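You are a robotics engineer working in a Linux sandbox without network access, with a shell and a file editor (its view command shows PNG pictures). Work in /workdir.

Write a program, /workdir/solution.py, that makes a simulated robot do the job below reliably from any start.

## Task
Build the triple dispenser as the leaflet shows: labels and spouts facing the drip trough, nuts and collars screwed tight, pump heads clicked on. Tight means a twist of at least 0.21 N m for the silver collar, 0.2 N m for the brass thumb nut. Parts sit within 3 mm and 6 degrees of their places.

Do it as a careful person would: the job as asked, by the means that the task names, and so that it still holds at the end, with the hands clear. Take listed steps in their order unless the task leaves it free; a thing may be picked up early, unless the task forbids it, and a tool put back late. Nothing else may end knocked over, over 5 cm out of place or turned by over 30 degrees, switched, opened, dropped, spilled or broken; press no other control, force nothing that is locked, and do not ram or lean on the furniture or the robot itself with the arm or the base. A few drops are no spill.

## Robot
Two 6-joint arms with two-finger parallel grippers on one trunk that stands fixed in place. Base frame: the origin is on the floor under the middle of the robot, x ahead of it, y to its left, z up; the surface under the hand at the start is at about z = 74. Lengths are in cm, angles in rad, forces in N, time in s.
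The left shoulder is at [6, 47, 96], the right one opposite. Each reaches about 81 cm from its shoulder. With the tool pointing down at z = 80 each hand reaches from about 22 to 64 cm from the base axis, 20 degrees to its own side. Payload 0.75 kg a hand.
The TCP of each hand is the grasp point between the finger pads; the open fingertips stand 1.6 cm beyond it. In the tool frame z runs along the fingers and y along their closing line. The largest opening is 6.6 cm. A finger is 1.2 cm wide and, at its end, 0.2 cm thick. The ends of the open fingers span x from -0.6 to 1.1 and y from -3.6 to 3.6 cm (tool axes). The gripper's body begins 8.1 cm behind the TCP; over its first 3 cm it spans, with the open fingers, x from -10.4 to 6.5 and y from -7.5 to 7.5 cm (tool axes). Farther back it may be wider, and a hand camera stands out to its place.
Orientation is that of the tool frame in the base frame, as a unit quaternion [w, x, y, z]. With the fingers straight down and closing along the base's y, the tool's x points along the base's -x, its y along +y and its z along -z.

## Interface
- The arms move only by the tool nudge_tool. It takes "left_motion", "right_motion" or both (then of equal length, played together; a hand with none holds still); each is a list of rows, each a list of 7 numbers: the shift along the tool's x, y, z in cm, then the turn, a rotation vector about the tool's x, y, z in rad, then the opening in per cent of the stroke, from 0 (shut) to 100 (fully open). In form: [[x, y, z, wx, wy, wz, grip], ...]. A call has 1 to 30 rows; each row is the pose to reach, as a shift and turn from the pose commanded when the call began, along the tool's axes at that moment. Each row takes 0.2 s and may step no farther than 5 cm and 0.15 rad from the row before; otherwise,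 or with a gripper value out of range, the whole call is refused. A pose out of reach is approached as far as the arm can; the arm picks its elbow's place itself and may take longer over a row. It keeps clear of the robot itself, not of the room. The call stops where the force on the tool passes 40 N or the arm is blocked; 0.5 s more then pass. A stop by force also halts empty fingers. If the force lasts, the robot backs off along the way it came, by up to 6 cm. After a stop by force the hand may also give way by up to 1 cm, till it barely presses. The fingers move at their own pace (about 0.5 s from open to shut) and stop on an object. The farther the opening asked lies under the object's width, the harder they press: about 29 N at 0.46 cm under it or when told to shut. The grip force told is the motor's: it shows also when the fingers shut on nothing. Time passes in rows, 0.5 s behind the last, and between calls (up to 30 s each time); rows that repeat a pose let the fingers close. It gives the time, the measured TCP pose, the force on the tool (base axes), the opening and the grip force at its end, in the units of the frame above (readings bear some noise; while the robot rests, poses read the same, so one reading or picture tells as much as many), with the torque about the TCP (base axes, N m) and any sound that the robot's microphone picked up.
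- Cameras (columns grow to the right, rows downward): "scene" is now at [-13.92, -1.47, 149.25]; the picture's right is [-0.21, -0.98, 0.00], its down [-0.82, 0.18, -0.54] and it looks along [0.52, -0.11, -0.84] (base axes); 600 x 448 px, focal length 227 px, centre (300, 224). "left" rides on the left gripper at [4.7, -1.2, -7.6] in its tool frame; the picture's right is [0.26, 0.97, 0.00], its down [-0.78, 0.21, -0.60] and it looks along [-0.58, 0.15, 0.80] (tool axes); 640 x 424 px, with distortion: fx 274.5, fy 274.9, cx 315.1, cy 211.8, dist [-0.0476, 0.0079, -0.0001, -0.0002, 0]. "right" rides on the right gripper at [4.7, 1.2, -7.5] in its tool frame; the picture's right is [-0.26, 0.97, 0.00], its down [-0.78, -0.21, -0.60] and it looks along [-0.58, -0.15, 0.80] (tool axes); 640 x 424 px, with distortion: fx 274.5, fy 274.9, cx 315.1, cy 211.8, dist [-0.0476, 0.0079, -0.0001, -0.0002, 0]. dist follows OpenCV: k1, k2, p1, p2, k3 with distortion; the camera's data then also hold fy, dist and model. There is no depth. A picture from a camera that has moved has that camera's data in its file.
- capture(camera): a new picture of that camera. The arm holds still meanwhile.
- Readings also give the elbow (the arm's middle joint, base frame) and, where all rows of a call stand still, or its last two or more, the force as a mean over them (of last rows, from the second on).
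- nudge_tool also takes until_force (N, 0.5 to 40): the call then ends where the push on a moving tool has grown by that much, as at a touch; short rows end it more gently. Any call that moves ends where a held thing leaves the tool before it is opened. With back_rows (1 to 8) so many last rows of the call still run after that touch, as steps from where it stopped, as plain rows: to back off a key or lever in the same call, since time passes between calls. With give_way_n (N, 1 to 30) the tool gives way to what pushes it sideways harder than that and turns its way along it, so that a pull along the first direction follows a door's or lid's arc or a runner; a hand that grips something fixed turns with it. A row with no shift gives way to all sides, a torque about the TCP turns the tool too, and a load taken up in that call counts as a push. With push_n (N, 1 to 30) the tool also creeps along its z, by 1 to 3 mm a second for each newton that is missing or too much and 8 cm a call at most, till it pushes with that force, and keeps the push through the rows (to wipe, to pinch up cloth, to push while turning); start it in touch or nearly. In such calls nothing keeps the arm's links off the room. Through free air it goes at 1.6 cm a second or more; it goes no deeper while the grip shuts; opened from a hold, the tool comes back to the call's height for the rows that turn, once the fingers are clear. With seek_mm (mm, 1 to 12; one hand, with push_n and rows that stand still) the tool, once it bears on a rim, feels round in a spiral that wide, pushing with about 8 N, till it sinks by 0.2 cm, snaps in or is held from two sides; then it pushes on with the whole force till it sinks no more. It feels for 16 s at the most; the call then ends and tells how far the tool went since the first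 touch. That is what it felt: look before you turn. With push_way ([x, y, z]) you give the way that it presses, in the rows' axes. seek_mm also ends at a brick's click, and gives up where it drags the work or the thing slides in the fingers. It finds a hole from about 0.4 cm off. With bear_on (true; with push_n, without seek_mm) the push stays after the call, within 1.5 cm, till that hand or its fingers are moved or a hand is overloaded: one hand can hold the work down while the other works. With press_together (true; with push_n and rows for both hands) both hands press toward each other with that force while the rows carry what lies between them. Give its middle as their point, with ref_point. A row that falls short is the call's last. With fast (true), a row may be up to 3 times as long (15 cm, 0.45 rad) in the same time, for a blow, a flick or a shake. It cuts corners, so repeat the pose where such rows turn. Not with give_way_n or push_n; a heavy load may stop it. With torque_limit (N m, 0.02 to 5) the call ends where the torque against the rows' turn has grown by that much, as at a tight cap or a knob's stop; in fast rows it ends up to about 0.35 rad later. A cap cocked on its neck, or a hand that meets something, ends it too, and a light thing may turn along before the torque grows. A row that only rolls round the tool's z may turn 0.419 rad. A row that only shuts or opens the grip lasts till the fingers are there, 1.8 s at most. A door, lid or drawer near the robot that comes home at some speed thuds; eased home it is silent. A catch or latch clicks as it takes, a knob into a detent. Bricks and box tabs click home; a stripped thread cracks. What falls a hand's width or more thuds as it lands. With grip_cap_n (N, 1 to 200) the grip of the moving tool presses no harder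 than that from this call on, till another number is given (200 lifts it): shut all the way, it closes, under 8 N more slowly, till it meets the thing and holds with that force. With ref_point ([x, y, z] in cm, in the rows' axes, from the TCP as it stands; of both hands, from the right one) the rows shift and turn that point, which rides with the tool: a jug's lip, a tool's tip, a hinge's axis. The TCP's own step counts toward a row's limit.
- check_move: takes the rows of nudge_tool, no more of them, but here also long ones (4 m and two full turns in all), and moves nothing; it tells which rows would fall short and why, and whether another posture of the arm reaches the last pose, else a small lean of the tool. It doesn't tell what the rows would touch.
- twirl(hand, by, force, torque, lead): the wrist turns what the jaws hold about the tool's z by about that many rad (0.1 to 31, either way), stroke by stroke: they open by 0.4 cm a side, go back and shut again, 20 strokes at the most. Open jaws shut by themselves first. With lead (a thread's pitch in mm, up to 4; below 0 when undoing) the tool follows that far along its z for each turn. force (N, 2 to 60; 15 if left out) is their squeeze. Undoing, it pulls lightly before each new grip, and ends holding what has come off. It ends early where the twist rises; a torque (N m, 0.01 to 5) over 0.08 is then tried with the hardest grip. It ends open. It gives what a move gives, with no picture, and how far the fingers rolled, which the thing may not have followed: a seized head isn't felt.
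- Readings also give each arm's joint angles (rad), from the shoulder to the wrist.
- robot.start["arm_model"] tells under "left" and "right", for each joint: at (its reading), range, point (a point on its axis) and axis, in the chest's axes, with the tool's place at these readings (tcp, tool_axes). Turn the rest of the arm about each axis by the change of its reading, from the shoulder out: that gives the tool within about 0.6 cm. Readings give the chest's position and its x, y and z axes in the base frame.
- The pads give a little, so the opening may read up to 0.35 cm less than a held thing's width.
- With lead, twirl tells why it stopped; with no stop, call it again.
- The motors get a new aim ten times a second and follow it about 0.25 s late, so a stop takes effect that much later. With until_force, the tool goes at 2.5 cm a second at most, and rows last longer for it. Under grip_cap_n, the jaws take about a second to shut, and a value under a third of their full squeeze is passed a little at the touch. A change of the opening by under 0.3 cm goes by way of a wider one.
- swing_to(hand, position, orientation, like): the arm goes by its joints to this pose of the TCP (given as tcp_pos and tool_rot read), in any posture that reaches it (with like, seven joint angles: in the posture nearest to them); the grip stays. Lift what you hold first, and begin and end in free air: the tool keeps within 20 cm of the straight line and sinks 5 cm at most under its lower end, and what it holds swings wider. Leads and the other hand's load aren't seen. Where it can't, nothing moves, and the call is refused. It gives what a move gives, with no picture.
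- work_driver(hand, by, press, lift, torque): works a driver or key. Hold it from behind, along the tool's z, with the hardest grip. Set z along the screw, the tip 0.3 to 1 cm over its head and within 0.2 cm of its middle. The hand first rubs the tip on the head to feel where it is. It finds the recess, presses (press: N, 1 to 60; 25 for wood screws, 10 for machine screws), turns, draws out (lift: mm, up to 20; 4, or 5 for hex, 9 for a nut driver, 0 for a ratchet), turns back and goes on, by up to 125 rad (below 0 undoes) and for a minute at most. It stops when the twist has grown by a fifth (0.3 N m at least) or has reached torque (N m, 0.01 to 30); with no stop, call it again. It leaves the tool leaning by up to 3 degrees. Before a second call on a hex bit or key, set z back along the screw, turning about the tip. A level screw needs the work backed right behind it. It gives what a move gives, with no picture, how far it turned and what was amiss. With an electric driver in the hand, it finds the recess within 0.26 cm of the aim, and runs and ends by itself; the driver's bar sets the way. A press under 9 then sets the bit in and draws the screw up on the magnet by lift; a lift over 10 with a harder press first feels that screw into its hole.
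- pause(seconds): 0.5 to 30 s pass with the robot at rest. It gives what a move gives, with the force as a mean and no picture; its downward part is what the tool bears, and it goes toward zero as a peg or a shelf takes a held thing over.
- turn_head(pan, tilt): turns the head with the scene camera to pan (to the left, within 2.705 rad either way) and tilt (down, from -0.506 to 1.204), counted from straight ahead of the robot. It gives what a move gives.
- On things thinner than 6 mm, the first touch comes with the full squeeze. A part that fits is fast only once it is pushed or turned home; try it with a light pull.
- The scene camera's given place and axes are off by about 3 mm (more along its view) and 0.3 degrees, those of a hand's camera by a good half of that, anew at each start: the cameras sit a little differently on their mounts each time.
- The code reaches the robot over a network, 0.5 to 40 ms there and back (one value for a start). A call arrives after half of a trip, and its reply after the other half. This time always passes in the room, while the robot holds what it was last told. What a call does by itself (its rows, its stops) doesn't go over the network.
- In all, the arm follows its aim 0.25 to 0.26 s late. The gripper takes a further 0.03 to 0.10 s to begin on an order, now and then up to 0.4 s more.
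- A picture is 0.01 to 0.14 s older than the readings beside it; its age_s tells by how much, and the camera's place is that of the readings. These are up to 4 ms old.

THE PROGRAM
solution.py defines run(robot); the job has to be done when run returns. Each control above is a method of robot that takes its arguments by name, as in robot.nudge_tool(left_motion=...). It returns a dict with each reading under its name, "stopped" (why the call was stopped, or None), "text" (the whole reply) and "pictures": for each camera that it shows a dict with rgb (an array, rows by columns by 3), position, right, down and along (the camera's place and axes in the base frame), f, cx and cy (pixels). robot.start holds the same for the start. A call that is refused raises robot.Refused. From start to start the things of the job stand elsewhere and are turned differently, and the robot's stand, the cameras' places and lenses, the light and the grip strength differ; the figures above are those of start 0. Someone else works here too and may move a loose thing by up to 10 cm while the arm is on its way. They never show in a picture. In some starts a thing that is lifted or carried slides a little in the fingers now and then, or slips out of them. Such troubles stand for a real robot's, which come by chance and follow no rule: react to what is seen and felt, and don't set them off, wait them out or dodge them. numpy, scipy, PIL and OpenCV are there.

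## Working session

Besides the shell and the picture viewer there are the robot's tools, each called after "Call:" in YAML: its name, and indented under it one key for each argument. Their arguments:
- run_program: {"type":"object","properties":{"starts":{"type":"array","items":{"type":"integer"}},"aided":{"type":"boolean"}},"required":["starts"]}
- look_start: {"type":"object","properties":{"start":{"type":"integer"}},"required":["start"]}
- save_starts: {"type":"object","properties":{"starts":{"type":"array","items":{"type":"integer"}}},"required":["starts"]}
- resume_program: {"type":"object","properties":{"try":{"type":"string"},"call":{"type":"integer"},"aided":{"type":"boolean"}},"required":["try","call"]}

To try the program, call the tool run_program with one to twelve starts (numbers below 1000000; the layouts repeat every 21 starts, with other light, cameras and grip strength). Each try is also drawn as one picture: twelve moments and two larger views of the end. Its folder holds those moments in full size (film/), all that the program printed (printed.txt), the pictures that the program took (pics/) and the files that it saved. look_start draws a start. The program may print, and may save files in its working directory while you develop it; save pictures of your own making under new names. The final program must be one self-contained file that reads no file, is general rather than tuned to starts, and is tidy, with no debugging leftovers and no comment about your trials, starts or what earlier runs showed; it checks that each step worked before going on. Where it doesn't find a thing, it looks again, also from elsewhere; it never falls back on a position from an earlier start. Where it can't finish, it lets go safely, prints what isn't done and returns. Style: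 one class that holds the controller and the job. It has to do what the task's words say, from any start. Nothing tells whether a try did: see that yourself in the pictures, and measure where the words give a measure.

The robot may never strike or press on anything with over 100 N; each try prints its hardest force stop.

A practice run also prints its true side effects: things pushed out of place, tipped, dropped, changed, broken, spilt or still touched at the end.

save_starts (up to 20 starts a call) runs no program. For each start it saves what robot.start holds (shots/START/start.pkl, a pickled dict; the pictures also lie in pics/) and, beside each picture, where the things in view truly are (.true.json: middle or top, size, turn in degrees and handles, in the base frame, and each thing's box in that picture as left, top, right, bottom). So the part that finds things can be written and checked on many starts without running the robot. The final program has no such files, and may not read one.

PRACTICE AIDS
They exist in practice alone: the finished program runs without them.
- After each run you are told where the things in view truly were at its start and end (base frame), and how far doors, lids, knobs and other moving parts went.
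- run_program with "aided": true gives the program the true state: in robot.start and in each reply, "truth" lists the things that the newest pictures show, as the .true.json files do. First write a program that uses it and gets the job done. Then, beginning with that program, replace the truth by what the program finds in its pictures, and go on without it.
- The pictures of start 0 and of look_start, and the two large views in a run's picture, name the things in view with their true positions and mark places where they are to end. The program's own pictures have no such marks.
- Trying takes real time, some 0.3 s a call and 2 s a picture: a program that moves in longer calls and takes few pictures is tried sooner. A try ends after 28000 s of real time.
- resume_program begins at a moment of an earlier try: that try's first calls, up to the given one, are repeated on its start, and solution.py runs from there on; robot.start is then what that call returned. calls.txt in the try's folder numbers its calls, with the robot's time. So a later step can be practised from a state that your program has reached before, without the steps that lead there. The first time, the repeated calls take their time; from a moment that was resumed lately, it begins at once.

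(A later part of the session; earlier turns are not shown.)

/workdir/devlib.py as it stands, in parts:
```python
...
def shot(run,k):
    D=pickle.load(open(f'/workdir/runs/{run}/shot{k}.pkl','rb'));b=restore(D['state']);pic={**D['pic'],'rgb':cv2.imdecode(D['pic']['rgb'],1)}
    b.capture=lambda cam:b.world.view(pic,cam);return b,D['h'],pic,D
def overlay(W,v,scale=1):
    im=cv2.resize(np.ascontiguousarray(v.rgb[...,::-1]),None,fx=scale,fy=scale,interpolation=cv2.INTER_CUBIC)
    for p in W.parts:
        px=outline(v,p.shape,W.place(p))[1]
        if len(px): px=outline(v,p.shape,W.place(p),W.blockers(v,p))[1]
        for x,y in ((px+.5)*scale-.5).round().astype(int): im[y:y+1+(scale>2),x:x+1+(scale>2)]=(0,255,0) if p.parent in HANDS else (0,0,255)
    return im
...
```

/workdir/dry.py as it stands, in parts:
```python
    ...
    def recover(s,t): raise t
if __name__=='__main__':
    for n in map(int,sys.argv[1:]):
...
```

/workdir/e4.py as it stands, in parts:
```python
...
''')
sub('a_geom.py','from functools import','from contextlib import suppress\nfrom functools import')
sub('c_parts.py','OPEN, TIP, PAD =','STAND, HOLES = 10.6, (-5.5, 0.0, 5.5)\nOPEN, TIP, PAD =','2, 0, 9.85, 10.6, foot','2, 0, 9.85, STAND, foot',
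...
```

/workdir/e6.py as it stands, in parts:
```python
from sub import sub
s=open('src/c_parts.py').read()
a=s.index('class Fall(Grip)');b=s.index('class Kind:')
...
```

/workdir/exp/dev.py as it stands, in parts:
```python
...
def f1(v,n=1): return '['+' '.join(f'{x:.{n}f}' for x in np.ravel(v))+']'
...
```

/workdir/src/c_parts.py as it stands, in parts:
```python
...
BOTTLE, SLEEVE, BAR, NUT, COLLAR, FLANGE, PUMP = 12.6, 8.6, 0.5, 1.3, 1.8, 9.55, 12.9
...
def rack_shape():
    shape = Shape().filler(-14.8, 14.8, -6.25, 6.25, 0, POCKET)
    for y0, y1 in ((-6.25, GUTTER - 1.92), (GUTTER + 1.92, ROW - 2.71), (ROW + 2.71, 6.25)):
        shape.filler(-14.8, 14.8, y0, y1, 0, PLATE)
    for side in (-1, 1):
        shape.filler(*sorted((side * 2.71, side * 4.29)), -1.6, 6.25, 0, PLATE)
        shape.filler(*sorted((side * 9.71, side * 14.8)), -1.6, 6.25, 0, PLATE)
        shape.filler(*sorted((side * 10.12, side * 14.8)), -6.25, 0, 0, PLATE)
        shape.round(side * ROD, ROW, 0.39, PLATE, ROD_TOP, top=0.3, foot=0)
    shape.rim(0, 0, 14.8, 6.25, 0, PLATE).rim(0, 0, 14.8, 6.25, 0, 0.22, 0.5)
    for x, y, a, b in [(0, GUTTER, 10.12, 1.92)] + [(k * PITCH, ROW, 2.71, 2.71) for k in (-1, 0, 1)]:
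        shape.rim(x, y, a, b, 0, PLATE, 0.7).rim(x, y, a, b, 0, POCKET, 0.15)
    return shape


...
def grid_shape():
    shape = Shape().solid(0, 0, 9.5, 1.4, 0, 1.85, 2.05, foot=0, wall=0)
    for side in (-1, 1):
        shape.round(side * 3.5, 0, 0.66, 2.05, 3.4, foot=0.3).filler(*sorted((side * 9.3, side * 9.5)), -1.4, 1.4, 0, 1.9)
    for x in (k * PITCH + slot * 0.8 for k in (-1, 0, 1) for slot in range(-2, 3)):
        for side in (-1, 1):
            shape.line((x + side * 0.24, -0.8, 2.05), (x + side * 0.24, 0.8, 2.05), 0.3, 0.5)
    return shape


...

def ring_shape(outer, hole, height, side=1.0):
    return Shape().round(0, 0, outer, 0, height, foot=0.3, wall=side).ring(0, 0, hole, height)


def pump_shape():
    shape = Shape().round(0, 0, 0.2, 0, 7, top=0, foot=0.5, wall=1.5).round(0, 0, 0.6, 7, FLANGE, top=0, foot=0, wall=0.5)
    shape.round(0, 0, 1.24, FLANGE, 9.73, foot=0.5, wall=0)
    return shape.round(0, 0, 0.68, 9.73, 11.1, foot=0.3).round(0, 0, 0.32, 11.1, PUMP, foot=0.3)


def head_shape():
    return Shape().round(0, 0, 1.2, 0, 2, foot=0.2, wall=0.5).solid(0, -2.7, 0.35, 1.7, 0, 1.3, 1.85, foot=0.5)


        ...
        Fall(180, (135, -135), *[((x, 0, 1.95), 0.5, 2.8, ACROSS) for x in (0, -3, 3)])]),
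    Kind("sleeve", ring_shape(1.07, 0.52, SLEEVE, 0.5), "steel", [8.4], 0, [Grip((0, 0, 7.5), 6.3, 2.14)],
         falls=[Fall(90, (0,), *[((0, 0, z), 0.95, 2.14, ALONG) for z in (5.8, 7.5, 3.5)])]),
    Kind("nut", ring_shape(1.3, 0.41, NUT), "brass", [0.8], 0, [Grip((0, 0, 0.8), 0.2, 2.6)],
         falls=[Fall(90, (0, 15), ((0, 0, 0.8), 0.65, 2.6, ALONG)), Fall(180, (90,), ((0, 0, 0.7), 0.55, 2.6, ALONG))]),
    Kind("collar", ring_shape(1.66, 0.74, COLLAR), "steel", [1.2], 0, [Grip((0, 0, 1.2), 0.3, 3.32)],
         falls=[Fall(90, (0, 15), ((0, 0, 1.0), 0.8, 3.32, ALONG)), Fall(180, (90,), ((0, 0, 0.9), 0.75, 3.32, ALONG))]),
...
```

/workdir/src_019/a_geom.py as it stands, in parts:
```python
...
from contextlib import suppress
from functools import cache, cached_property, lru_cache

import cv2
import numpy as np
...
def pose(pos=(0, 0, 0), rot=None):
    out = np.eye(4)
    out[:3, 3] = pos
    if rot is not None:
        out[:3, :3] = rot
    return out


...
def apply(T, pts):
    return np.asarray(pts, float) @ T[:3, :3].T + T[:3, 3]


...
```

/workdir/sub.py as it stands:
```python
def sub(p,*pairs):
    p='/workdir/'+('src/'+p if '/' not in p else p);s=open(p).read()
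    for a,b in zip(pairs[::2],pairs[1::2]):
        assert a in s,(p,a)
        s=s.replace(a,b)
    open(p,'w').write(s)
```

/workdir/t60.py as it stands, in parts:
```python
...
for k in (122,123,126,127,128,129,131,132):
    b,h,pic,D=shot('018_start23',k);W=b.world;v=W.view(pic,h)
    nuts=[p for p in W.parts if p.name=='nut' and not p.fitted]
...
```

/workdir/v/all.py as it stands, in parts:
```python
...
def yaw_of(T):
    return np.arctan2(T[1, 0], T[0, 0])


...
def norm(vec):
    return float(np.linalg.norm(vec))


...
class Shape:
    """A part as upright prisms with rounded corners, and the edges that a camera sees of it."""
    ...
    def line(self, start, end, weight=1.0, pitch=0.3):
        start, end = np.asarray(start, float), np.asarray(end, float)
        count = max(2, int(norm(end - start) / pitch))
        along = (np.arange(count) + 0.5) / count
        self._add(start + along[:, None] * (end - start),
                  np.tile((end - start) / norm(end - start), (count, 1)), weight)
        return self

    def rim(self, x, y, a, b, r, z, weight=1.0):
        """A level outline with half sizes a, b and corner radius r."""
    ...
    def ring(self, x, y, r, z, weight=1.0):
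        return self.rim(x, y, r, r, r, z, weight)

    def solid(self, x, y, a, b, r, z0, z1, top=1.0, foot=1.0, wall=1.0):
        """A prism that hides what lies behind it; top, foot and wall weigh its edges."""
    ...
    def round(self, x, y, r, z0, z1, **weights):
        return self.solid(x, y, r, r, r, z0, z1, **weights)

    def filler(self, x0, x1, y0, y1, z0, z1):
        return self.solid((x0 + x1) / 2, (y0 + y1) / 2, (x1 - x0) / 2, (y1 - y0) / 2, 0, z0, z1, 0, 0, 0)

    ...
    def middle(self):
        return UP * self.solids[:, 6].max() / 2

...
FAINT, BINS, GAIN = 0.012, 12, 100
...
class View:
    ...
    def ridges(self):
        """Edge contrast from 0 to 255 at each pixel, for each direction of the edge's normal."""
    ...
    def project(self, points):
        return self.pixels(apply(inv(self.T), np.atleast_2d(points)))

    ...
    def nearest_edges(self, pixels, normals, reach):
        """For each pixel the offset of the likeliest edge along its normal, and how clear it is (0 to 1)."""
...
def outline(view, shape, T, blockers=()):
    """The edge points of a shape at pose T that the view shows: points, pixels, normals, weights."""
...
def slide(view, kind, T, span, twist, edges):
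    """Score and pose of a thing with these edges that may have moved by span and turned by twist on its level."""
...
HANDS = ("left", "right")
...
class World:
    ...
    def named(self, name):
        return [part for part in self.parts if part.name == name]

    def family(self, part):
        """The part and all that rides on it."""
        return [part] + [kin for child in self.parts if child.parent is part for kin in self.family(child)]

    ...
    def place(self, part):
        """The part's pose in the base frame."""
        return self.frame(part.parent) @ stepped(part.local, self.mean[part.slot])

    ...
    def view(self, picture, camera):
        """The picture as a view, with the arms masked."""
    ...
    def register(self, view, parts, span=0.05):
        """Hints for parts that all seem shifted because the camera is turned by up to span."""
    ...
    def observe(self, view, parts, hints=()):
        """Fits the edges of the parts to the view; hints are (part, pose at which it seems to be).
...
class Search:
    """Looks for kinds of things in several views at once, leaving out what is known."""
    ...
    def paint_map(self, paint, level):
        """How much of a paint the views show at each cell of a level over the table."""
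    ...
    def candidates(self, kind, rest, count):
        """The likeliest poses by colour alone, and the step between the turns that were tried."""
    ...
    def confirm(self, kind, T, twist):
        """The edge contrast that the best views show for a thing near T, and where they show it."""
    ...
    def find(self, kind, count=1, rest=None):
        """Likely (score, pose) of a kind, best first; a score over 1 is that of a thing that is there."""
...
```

```bash
cd /workdir; grep -h -E "sightings|found|== (spoil|right)" runs/020_start1/log.txt runs/020_start3/log.txt | cut -c1-110 | sed 's/  */ /g' | awk '{$2="";print}' | grep -v found | cut -c1-75; rm -f v/a.png; cat > crop.py <<'E'
from devlib import *
# crop.py size half run:k:x,y,z ...   (raw crops around a base point; suffix ! draws the overlay)
size,half=int(sys.argv[1]),float(sys.argv[2]);ims=[]
for a in sys.argv[3:]:
    run,k,c=a.rstrip('!').split(':');b,h,pic,D=shot(run,int(k));W=b.world;v=W.view(pic,h);c=np.array(c.split(','),float)
    x,y=v.project(c)[0];r=int(half*v.focal[0]/norm(c-v.T[:3,3]))
    im=overlay(W,v,1) if a.endswith('!') else np.ascontiguousarray(pic['rgb'][...,::-1])
    im=cv2.resize(cv2.getRectSubPix(im,(2*r,2*r),(float(x),float(y))),(size,size),interpolation=cv2.INTER_CUBIC)
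    cv2.putText(im,f'{run[4:]}#{k}',(3,14),0,.5,(0,0,255),1);ims.append(im)
n=max(1,1280//size);ims+=[0*ims[0]]*(-len(ims)%min(n,len(ims)))
cv2.imwrite('v/a.png',np.vstack([np.hstack(ims[i:i+n]) for i in range(0,len(ims),n)]))
E
OMP_NUM_THREADS=1 python3 crop.py 420 12 020_start6:22:45.3,-58.2,75 020_start6:23:45.3,-58.2,75 020_start6:24:45.3,-58.2,75 020_start0:49:30,-41.6,75 020_start0:55:32.9,-36,75 020_start0:56:32.9,-36,75
```

```text
40  == spoil nut 90
98  #18 sightings 1.42@[42.6 -41.2]t180
106  #20 sightings 1.30@[42.2 -40.8]t90
106  == spoil nut 180
155  #25 sightings 2.15@[62.6 -25.3]t180
176  #27 sightings 1.75@[62.7 -25.3]t0
195  == right nut
248  #34 sightings 1.11@[62.8 -25.9]t90
256  #36 sightings 1.30@[62.7 -26.0]t90
256  == right nut
291  #41 sightings 1.33@[50.1 -50.6]t90
299  #43 sightings 1.38@[50.1 -50.6]t90
299  == right nut
345  #48 sightings 2.02@[63.0 -35.7]t0
352  #50 sightings 1.99@[63.1 -35.7]t0
352  == spoil collar 90
389  #55 sightings 2.03@[37.4 -51.1]t90 0.29@[27.7 -41.8]t90 0.22@[27.6 -57
397  #57 sightings 2.21@[37.5 -51.0]t90
397  == spoil collar 180
399  == right collar
432  #62 sightings 1.88@[60.0 -45.5]t0 0.16@[72.6 -59.2]t90 0.12@[49.1 -59.
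440  #64 sightings 2.07@[60.1 -45.6]t0
38  == spoil head 90
91  #18 sightings 2.03@[40.0 -55.4]t90 0.74@[28.1 -49.6]t180 0.72@[36.4 -56
100  #20 sightings 1.94@[40.1 -55.4]t90 0.48@[37.0 -54.9]t90 0.45@[36.1 -56
100  == spoil head 180
146  #25 sightings 2.13@[40.1 -55.8]t180 0.68@[28.9 -47.8]t180 0.62@[27.9 -
153  #27 sightings 1.91@[40.2 -55.7]t180 0.49@[36.9 -54.3]t90
153  == right head
208  #32 sightings 1.70@[40.4 -55.4]t90 0.79@[28.8 -51.4]t90 0.59@[43.7 -55
216  #34 sightings 1.78@[40.3 -55.5]t90 0.48@[43.5 -54.8]t180
216  == right head
261  #39 sightings 1.97@[39.8 -55.8]t0 0.77@[28.0 -49.7]t180 0.65@[43.5 -56
269  #41 sightings 2.07@[39.9 -55.8]t0 0.46@[43.0 -54.8]t90 0.43@[43.8 -56.
269  == spoil body wash 90
311  #46 sightings 2.11@[52.8 31.4]t90 0.19@[53.7 34.1]t0
324  #48 sightings 2.13@[52.8 31.3]t90
324  == right body wash
370  #53 sightings 1.76@[50.1 14.3]t0 0.33@[52.0 15.6]t90
375  #55 sightings 1.42@[50.0 14.3]t0 0.11@[49.8 16.5]t90 0.07@[48.1 13.3]t
```

View /workdir/v/a.png

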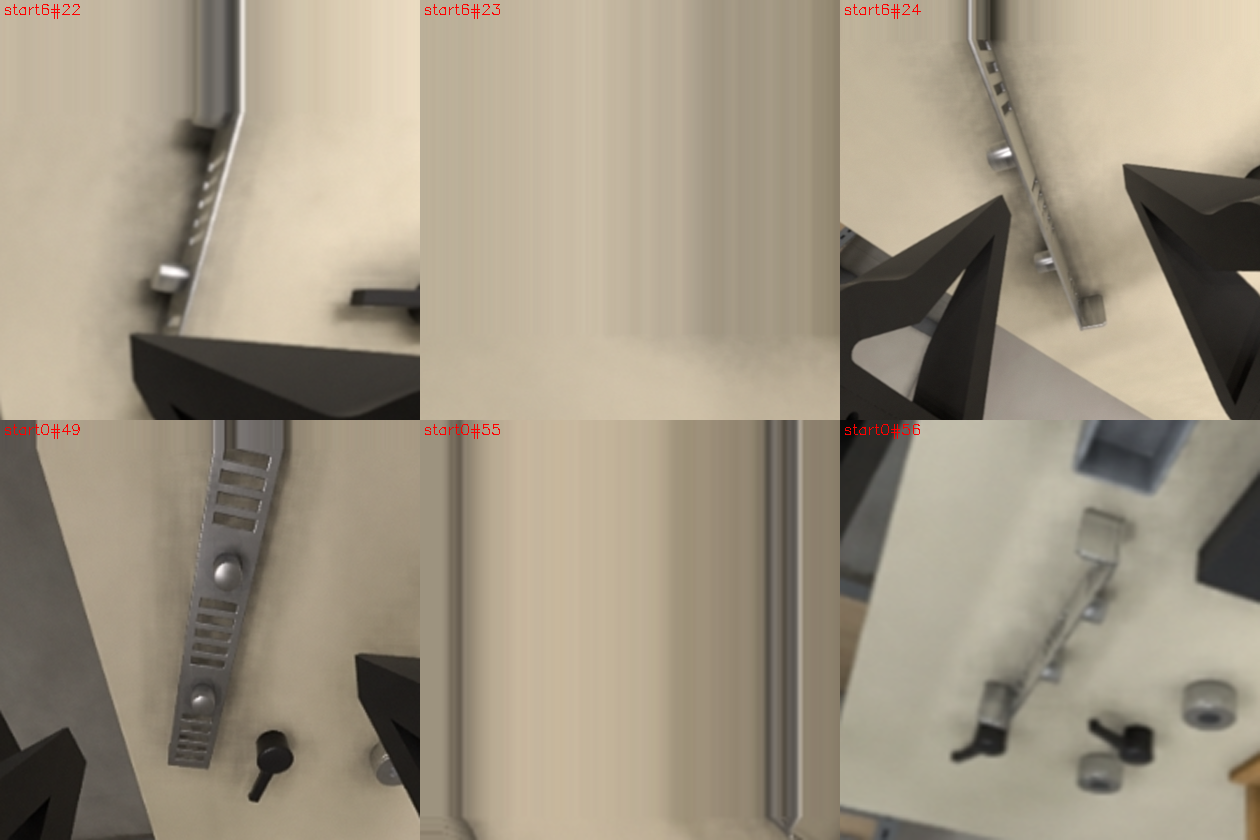

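```bash
cd /workdir; rm -f v/a.png; OMP_NUM_THREADS=1 python3 crop.py 256 2.6 020_start1:19:42.2,-40.8,75.3 020_start1:20:42.2,-40.8,75.3 020_start1:21:42.2,-40.8,75.3 020_start1:26:62.7,-25.3,74.6 020_start1:27:62.7,-25.3,74.6 020_start1:35:62.7,-26,75.3 020_start1:36:62.7,-26,75.3 020_start1:37:62.7,-26,75.3 020_start1:44:50.1,-50.6,75.3 020_start1:49:63.1,-35.7,74.6 020_start1:56:37.5,-51,75.6 020_start1:57:37.5,-51,75.6 020_start1:58:37.5,-51,75.6 020_start1:59:37.5,-51,75.6  020_start1:63:60.1,-45.6,75 020_start3:19:40.1,-55.4,75 020_start3:20:40.1,-55.4,75 020_start3:26:40.1,-55.7,75 020_start3:27:40.1,-55.7,75 020_start3:29:40.1,-55.7,75
```

```text
(no output)
```

View /workdir/v/a.png

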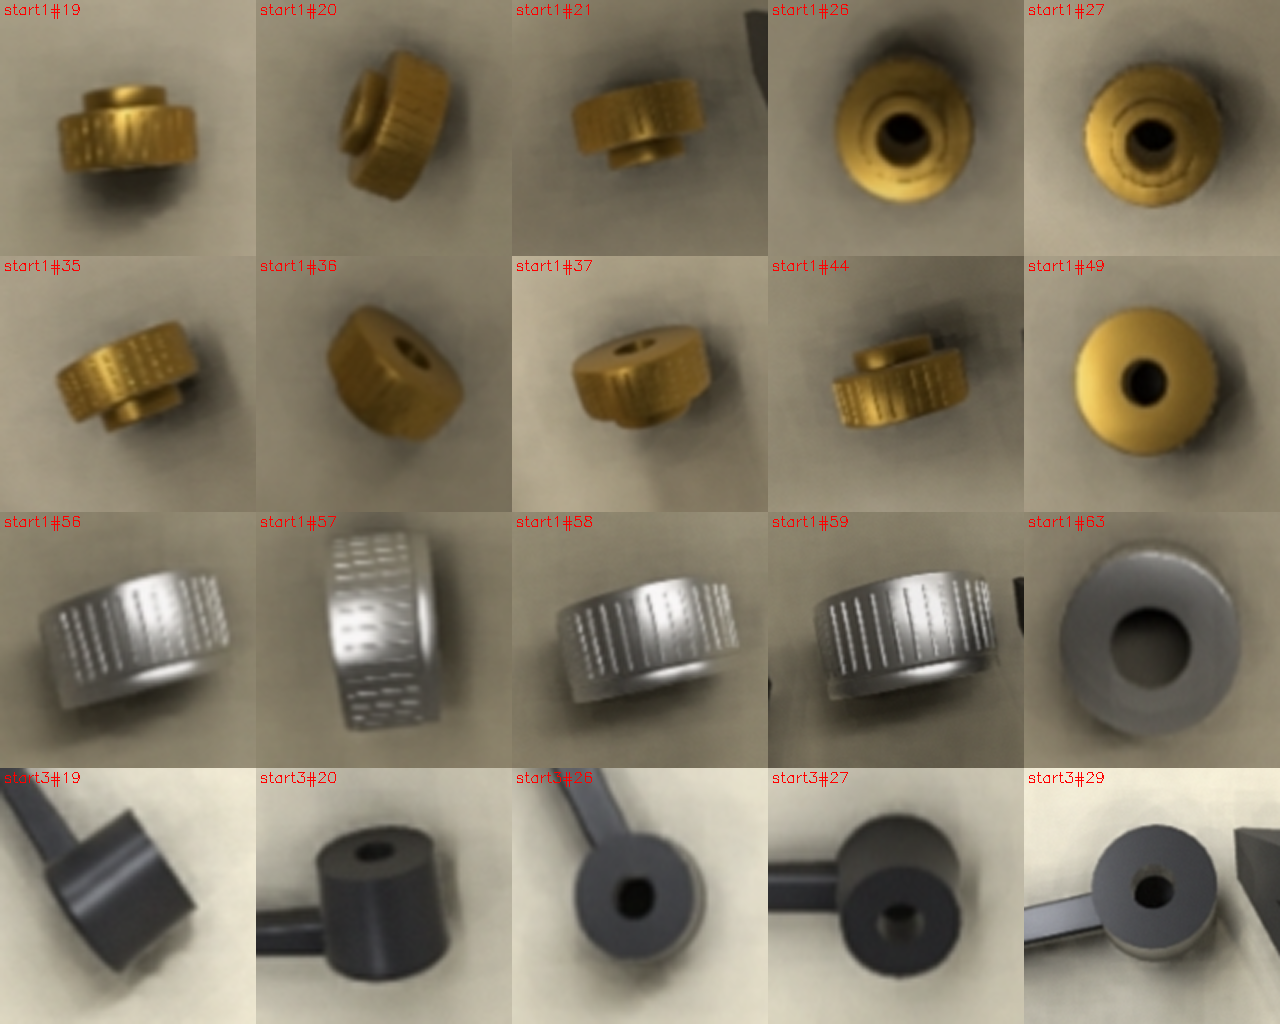

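```bash
cd /workdir; python3 - <<'E'
from sub import sub
sub('c_parts.py','''def pump_shape():''','''def nut_shape():
    shape = Shape().round(0, 0, 1.3, 0.38, NUT, foot=0.5).round(0, 0, 0.78, 0, 0.38, top=0)
    return shape.ring(0, 0, 0.41, NUT).ring(0, 0, 0.48, 0)


def pump_shape():''','ring_shape(1.3, 0.41, NUT), "brass"','nut_shape(), "brass"',
'def ring_shape(outer, hole, height, side=1.0):','def ring_shape(outer, hole, bore, height, side=1.0):','.ring(0, 0, hole, height)\n','.ring(0, 0, hole, height).ring(0, 0, bore, 0)\n',
'ring_shape(1.07, 0.52, SLEEVE, 0.5)','ring_shape(1.07, 0.52, 0.52, SLEEVE, 0.5)','ring_shape(1.66, 0.74, COLLAR)','ring_shape(1.66, 0.74, 1.35, COLLAR)',
'''    return Shape().round(0, 0, 1.2, 0, 2, foot=0.2, wall=0.5).solid(0, -2.7, 0.35, 1.7, 0, 1.3, 1.85, foot=0.5)''',
'''    shape = Shape().round(0, 0, 1.2, 0, 2, foot=0.2, wall=0.5).ring(0, 0, 0.38, 0)
    return shape.solid(0, -2.7, 0.35, 1.7, 0, 1.3, 1.85, foot=0.5)''',
'''    shape = Shape().solid(0, 0, 9.5, 1.4, 0, 1.85, 2.05, foot=0, wall=0)
    for side in (-1, 1):
        shape.round(side * 3.5, 0, 0.66, 2.05, 3.4, foot=0.3).filler(*sorted((side * 9.3, side * 9.5)), -1.4, 1.4, 0, 1.9)
''','''    shape = Shape().solid(0, 0, 9.5, 1.4, 0, 1.85, 2.05, foot=0, wall=0).rim(0, 0, 9.45, 1.36, 0, 1.85, 0.8)
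    for side in (-1, 1):
        shape.round(side * 3.5, 0, 0.66, 2.05, 3.4, foot=0.3).solid(side * 9.4, 0, 0.1, 1.4, 0, 0, 1.85, 0, 0.3, 0.5)
''','''        for side in (-1, 1):
            shape.line((x + side * 0.24, -0.8, 2.05), (x + side * 0.24, 0.8, 2.05), 0.3, 0.5)''','''        for edge, z in product((x - 0.24, x + 0.24), (1.85, 2.05)):
            shape.line((edge, -0.8, z), (edge, 0.8, z), 0.3, 0.5)''')
sub('a_geom.py','lru_cache\n','lru_cache\nfrom itertools import product\n')
E
cat > t62.py <<'E'
from devlib import *
import time
# cases: run, shots, name, xy, truth label
C=[('020_start1',(19,20),'nut',(42.2,-40.8),90),('020_start1',(26,27),'nut',(62.7,-25.3),180),('020_start1',(35,36),'nut',(62.7,-26),90),('020_start1',(42,43),'nut',(50.1,-50.6),90),('020_start1',(49,50),'nut',(63.1,-35.7),0),
('018_start23',(122,123),'nut',(47.7,-3.4),0),('018_start23',(126,127),'nut',(44.2,.1),180),
('020_start1',(56,57),'collar',(37.5,-51),90),('020_start1',(63,64),'collar',(60.1,-45.6),0),
('020_start3',(19,20),'head',(40.1,-55.4),90),('020_start3',(26,27),'head',(40.1,-55.7),180),('020_start3',(33,34),'head',(40.3,-55.5),90),('020_start3',(40,41),'head',(39.9,-55.8),0),
('020_start3',(47,48),'body wash',(52.8,31.3),90),('020_start3',(54,55),'body wash',(50,14.3),0),
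('020_start0',(46,47),'grid',(30,-41.6),0),('020_start0',(48,49),'grid',(30,-41.6),0),('020_start0',(53,54),'grid',(32.9,-36),90),('020_start6',(20,21),'grid',(45.3,-58.2),90),('020_start6',(25,26),'grid',(45.3,-58.2),90)]
exec(open('cases.py').read()) if os.path.exists('cases.py') else 0
def load(run,ks,name,xy):
    views=[]
    b,h,pic,D=shot(run,ks[-1]);W=b.world
    part=min(W.named(name),key=lambda p:norm(W.place(p)[:2,3]-xy)) if not any(p.name==name for p in b.lost) else [p for p in b.lost if p.name==name][0]
    for k in ks:
        b1,h,pic,D=shot(run,k);v=b1.world.view(pic,h);oth=[p for p in b1.world.parts if p.slot!=part.slot and p.parent not in HANDS]
        b1.world.observe(v,oth,b1.world.register(v,oth,.025));views.append(v)
    return b,part,views
if __name__=='__main__':
  for run,ks,name,xy,true in C:
    if sys.argv[1:] and name not in sys.argv[1:]: continue
    b,part,views=load(run,ks,name,np.array(xy));kind=part.kind;r=5+max(kind.length,kind.shape.middle[2])
    S=Search(b.world,views,(xy[0]-r,xy[0]+r,xy[1]-r,xy[1]+r),b.world.family(part));out=[]
    for tilt,rest in [(0,pose())]+[(f.tilt,f.rest) for f in kind.falls]:
        F=[e for e in S.find(kind,1,rest)]
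        if not F: out.append(f't{tilt}: -');continue
        c,T=F[0][:2];ev=[]
        for v in views:
            e=outline(v,kind.shape,T,S.known);ev.append((slide(v,kind,T,.5,.05,e)[0],e[3].sum()))
        ev=np.array(ev);out.append(f't{tilt}: {c:.2f} d{norm(apply(T,kind.shape.middle)[:2]-xy):.1f} e{np.average(ev[:,0],weights=ev[:,1]+1e-6):.2f} n{ev[:,1].sum():.0f} E{((ev[:,0]-.35)*ev[:,1]).sum():.0f}')
    print(name,true,ks[0],'|',' | '.join(out),flush=True)
E
sed -i '1a import os' t62.py; OMP_NUM_THREADS=1 python3 t62.py
```

```text
nut 90 19 | t0: 0.77 d0.5 e0.49 n115 E17 | t90: 1.45 d0.0 e0.61 n127 E33 | t180: 0.66 d0.5 e0.43 n139 E11
nut 180 26 | t0: 1.79 d0.0 e0.68 n117 E38 | t90: 0.45 d0.2 e0.34 n122 E-1 | t180: 1.44 d0.1 e0.62 n141 E38
nut 90 35 | t0: 0.58 d0.3 e0.42 n116 E8 | t90: 1.42 d0.1 e0.63 n124 E35 | t180: 0.55 d0.5 e0.39 n138 E6
nut 90 42 | t0: 0.55 d0.1 e0.43 n117 E9 | t90: 1.32 d0.0 e0.59 n123 E29 | t180: 0.56 d0.2 e0.42 n139 E10
nut 0 49 | t0: 2.08 d0.1 e0.73 n116 E45 | t90: 0.55 d0.6 e0.35 n123 E-0 | t180: 1.00 d0.1 e0.52 n139 E24
nut 0 122 | t0: 1.95 d0.2 e0.72 n122 E45 | t90: 0.38 d0.2 e0.32 n128 E-4 | t180: 0.60 d0.2 e0.41 n149 E9
nut 180 126 | t0: 1.69 d0.2 e0.70 n114 E39 | t90: 0.41 d0.5 e0.33 n112 E-2 | t180: 1.94 d0.2 e0.72 n135 E50
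collar 90 56 | t0: 0.58 d0.0 e0.36 n146 E2 | t90: 2.24 d0.1 e0.67 n115 E37 | t180: 0.62 d0.3 e0.37 n142 E3
collar 0 63 | t0: 1.99 d0.0 e0.67 n152 E48 | t90: 0.47 d0.4 e0.37 n147 E3 | t180: 0.70 d0.5 e0.39 n152 E6
head 90 19 | t0: 1.17 d0.2 e0.58 n130 E30 | t90: 0.92 d0.1 e0.54 n133 E25 | t90: 1.74 d0.1 e0.71 n115 E41 | t180: 0.94 d0.2 e0.56 n112 E23
head 180 26 | t0: 1.25 d0.3 e0.66 n130 E41 | t90: 1.17 d0.1 e0.56 n133 E28 | t90: 0.98 d0.1 e0.54 n115 E22 | t180: 1.69 d0.1 e0.73 n109 E41
head 90 33 | t0: 0.89 d0.1 e0.52 n134 E23 | t90: 0.74 d0.1 e0.52 n103 E18 | t90: 1.74 d0.0 e0.70 n132 E47 | t180: 0.89 d0.4 e0.50 n120 E18
head 0 40 | t0: 2.03 d0.0 e0.79 n129 E56 | t90: 1.18 d0.2 e0.57 n107 E23 | t90: 0.80 d0.1 e0.47 n133 E16 | t180: 1.21 d0.1 e0.57 n110 E25
body wash 90 47 | t0: 0.19 d0.5 e0.23 n389 E-47 | t90: 2.16 d0.1 e0.64 n331 E96
body wash 0 54 | t0: 1.25 d0.1 e0.67 n359 E116 | t90: 0.36 d2.8 e0.31 n254 E-10
grid 0 46 | t0: 1.70 d0.2 e0.60 n446 E114 | t90: 0.80 d1.7 e0.50 n472 E71 | t119: 0.58 d0.7 e0.42 n472 E33 | t180: 1.87 d0.1 e0.66 n484 E148
grid 0 48 | t0: 1.70 d0.2 e0.63 n384 E107 | t90: 0.96 d1.9 e0.51 n467 E75 | t119: 0.57 d0.8 e0.42 n428 E31 | t180: 1.91 d0.1 e0.65 n425 E126
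grid 90 53 | t0: 0.21 d1.5 e0.33 n398 E-6 | t90: 1.39 d0.5 e0.60 n527 E134 | t119: 0.54 d0.5 e0.48 n440 E59 | t180: 0.31 d1.6 e0.41 n495 E32
grid 90 20 | t0: 0.42 d10.9 e0.25 n531 E-55 | t90: 0.58 d11.7 e0.37 n403 E10 | t119: 0.86 d11.0 e0.45 n449 E46 | t180: 0.75 d12.9 e0.50 n374 E58
grid 90 25 | t0: 0.62 d12.2 e0.42 n470 E35 | t90: 0.63 d12.0 e0.36 n382 E3 | t119: 0.92 d10.9 e0.43 n439 E36 | t180: 0.82 d12.6 e0.52 n392 E65
```

```bash
cd /workdir; cat > t63.py <<'E'
from t62 import *
from scipy.spatial.distance import cdist
def favours(S,kind,A,B):
    tot=np.zeros(3)
    for view in S.views:
        O=[outline(view,kind.shape,slide(view,kind,T,.5,.05,outline(view,kind.shape,T,S.known))[1],S.known) for T in (A,B)]
        if min(len(o[0]) for o in O)<5: continue
        for sign,(own,riv) in zip((1,-1),(O,O[::-1])):
            only=cdist(own[1],riv[1]).min(1)>0.2*view.focal[0]/norm(A[:3,3]-view.T[:3,3])
            if not only.any(): continue
            px,nr=own[1][only],own[2][only]
            clear=view.nearest_edges(px,nr,1.5)[1]
            bins=np.round(np.arctan2(nr[:,1],nr[:,0])/np.pi*BINS).astype(int)%BINS
            c=np.max([view.ridges[bins,np.clip((px+k*nr)[:,1].round().astype(int),0,423),np.clip((px+k*nr)[:,0].round().astype(int),0,639)] for k in(-1,0,1)],0)/255
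            tot+=sign*np.array([(clear-.6).sum(),(c-.35).sum(),(c-.45).sum()])
    return tot
for run,ks,name,xy,true in C:
    if sys.argv[1:] and name not in sys.argv[1:]: continue
    b,part,views=load(run,ks,name,np.array(xy));kind=part.kind;r=5+max(kind.length,kind.shape.middle[2])
    S=Search(b.world,views,(xy[0]-r,xy[0]+r,xy[1]-r,xy[1]+r),b.world.family(part));H=[]
    for tilt,rest in [(0,pose())]+[(f.tilt,f.rest) for f in kind.falls]:
        F=[e for e in S.find(kind,1,rest) if norm(apply(e[1],kind.shape.middle)[:2]-xy)<3]
        if F: H.append((tilt,*F[0]))
    T=[h for h in H if h[0]==true]
    if not T: print(name,true,'none');continue
    t=max(T,key=lambda h:h[1])
    print(name,true,ks[0],f'{t[1]:.2f} |',*[f't{h[0]} {h[1]:.2f} {f1(favours(S,kind,t[2],h[2]),0)}' for h in H if h is not t],flush=True)
E
OMP_NUM_THREADS=1 python3 t63.py
```

```text
nut 90 19 1.45 | t0 0.77 [6 4 5] t180 0.66 [3 -7 -0]
nut 180 26 1.44 | t0 1.79 [10 11 6] t90 0.45 [46 40 33]
nut 90 35 1.42 | t0 0.58 [20 17 17] t180 0.55 [15 7 11]
nut 90 42 1.32 | t0 0.55 [14 14 12] t180 0.56 [-0 -7 0]
nut 0 49 2.08 | t90 0.55 [61 46 46] t180 1.00 [20 9 14]
nut 0 122 1.95 | t90 0.38 [39 28 27] t180 0.60 [34 20 24]
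nut 180 126 1.94 | t0 1.69 [17 20 15] t90 0.41 [47 48 43]
collar 90 56 2.24 | t0 0.58 [17 11 16] t180 0.62 [26 4 13]
collar 0 63 1.99 | t90 0.47 [55 45 45] t180 0.70 [71 44 47]
head 90 19 1.74 | t0 1.17 [18 11 9] t90 0.92 [26 23 22] t180 0.94 [18 11 11]
head 180 26 1.69 | t0 1.25 [22 21 19] t90 1.17 [19 17 19] t90 0.98 [43 39 39]
head 90 33 1.74 | t0 0.89 [35 27 25] t90 0.74 [37 25 25] t180 0.89 [45 35 37]
head 0 40 2.03 | t90 1.18 [28 20 22] t90 0.80 [42 25 29] t180 1.21 [28 16 18]
body wash 90 47 2.16 | t0 0.19 [196 159 160]
body wash 0 54 1.25 | t90 0.36 [186 144 140]
grid 0 46 1.70 | t90 0.80 [82 63 73] t119 0.58 [122 95 102] t180 1.87 [35 37 31]
grid 0 48 1.70 | t90 0.96 [182 123 119] t119 0.57 [114 85 86] t180 1.91 [52 56 48]
grid 90 53 1.39 | t0 0.21 [265 280 257] t119 0.54 [138 103 121] t180 0.31 [222 237 228]
grid 90 none
grid 90 none
```

```bash
cd /workdir; cat > t64.py <<'E'
from t62 import *
run,ks,name,xy='020_start6',(20,21),'grid',np.array((45.3,-58.2))
b,part,views=load(run,ks,name,xy);r=22
S=Search(b.world,views,(xy[0]-r,xy[0]+r,xy[1]-r,xy[1]+r),b.world.family(part));print(b.world.table.round(1))
m=S.paint_map('steel',1.4);ims=[cv2.resize(cv2.cvtColor((m*255).astype(np.uint8),cv2.COLOR_GRAY2BGR),(424,424),interpolation=0)]
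ims=[np.ascontiguousarray(v.rgb[...,::-1]) for v in views]+ims
cv2.imwrite('v/a.png',np.hstack(ims))
for f in part.kind.falls: print(f.tilt,[(round(float(c),2),f1(apply(T,part.shape.middle)[:2])) for c,T in S.candidates(part.kind,f.rest,12)[0]])
E
rm -f v/a.png; OMP_NUM_THREADS=1 python3 t64.py
```

```text
[[ 21.3 -70.5]
 [ 92.3 -70.5]
 [ 92.3  60.3]
 [ 21.3  60.3]]
90 [(0.67, '[32.8 -69.0]'), (0.46, '[45.0 -58.2]'), (0.22, '[39.4 -56.4]'), (0.2, '[51.7 -61.0]'), (0.19, '[41.5 -56.4]'), (0.17, '[33.1 -53.3]'), (0.15, '[53.8 -65.9]'), (0.15, '[34.5 -51.5]'), (0.14, '[39.8 -60.6]'), (0.13, '[44.7 -62.0]'), (0.12, '[49.6 -63.4]'), (0.12, '[44.7 -65.9]')]
119 [(0.56, '[44.3 -69.0]'), (0.55, '[47.1 -69.0]'), (0.26, '[44.7 -58.5]'), (0.2, '[42.6 -57.5]'), (0.16, '[49.9 -61.0]'), (0.13, '[34.9 -52.9]'), (0.09, '[56.9 -61.3]'), (0.08, '[51.3 -64.5]')]
180 [(0.32, '[44.7 -69.0]'), (0.32, '[44.7 -68.7]'), (0.32, '[44.7 -68.3]'), (0.32, '[47.1 -69.0]'), (0.32, '[47.1 -68.7]'), (0.32, '[47.1 -68.3]'), (0.26, '[32.8 -68.7]'), (0.14, '[45.0 -58.2]'), (0.14, '[24.4 -60.3]'), (0.13, '[42.6 -57.1]'), (0.13, '[23.6 -56.4]'), (0.13, '[23.3 -58.2]')]
```

View /workdir/v/a.png

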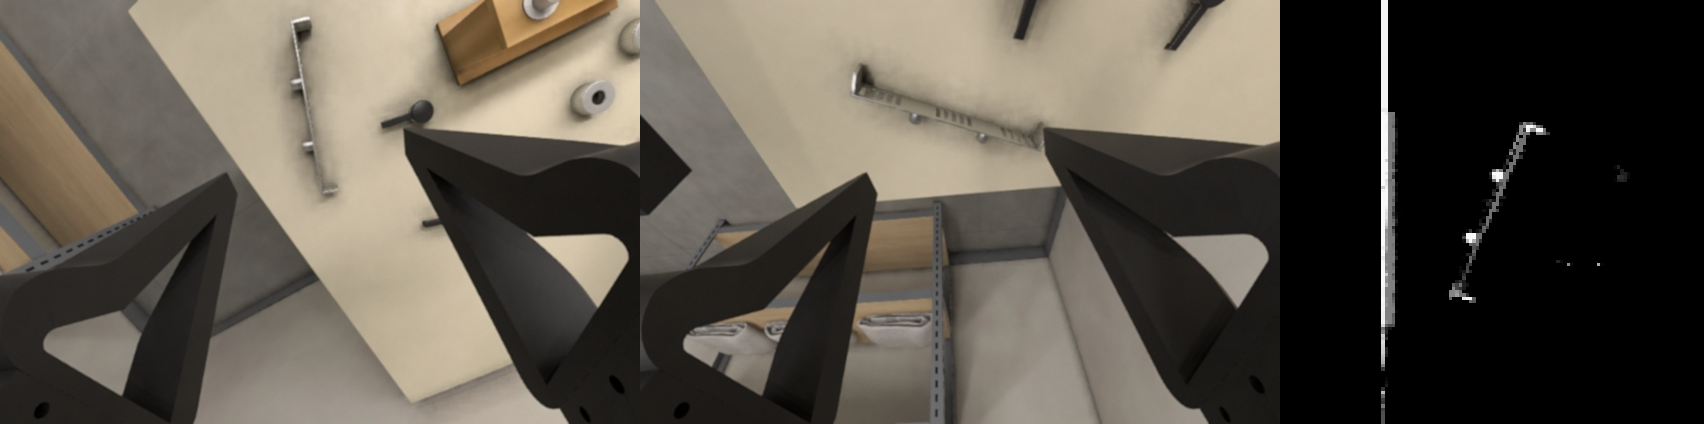

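```bash
cd /workdir; cat > t64.py <<'E'
from t62 import *
run,ks,name,xy='020_start6',(20,21),'grid',np.array((45.3,-58.2))
b,part,views=load(run,ks,name,xy);r=14;kind=part.kind
S=Search(b.world,views,(xy[0]-r,xy[0]+r,xy[1]-r,xy[1]+r),b.world.family(part))
f=kind.falls[0];C,step=S.candidates(kind,f.rest,4);print(step)
for c,T in C:
    e,X=S.confirm(kind,T,step);print(round(c,2),f1(apply(T,kind.shape.middle)),np.degrees(yaw_of(T)).round(),round(e,2),f1(apply(X,kind.shape.middle)),np.degrees(yaw_of(X)).round(1))
    if norm(apply(T,kind.shape.middle)[:2]-xy)<1: G=T
ims=[]
for v in views:
    e=outline(v,kind.shape,G,S.known);s,X=slide(v,kind,G,1,step,e);print(s,e[3].sum())
    im=cv2.resize(np.ascontiguousarray(v.rgb[...,::-1]),None,fx=3,fy=3,interpolation=cv2.INTER_CUBIC)
    for x,y in ((outline(v,kind.shape,X,S.known)[1]+.5)*3-.5).round().astype(int): im[y:y+2,x:x+2]=(0,0,255)
    c=v.project(apply(G,kind.shape.middle))[0]*3;ims.append(cv2.getRectSubPix(im,(640,640),tuple(map(float,c))))
cv2.imwrite('v/a.png',np.hstack(ims))
E
rm -f v/a.png; OMP_NUM_THREADS=1 python3 t64.py
```

```text
0.15873015873015875
0.6 [40.8 -69.1 75.4] 0.0 0.38 [40.5 -68.7 75.4] 0.6
0.44 [45.0 -58.2 75.4] -24.0 0.46 [45.2 -58.0 75.4] -23.5
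0.22 [39.4 -56.1 75.4] 155.0 0.35 [40.0 -56.4 75.4] 156.0
0.19 [51.3 -60.7 75.4] -24.0 0.34 [51.3 -60.8 75.4] -23.9
0.4860702614379085 217.1345833600681
0.44154411764705886 219.7780342822133
```

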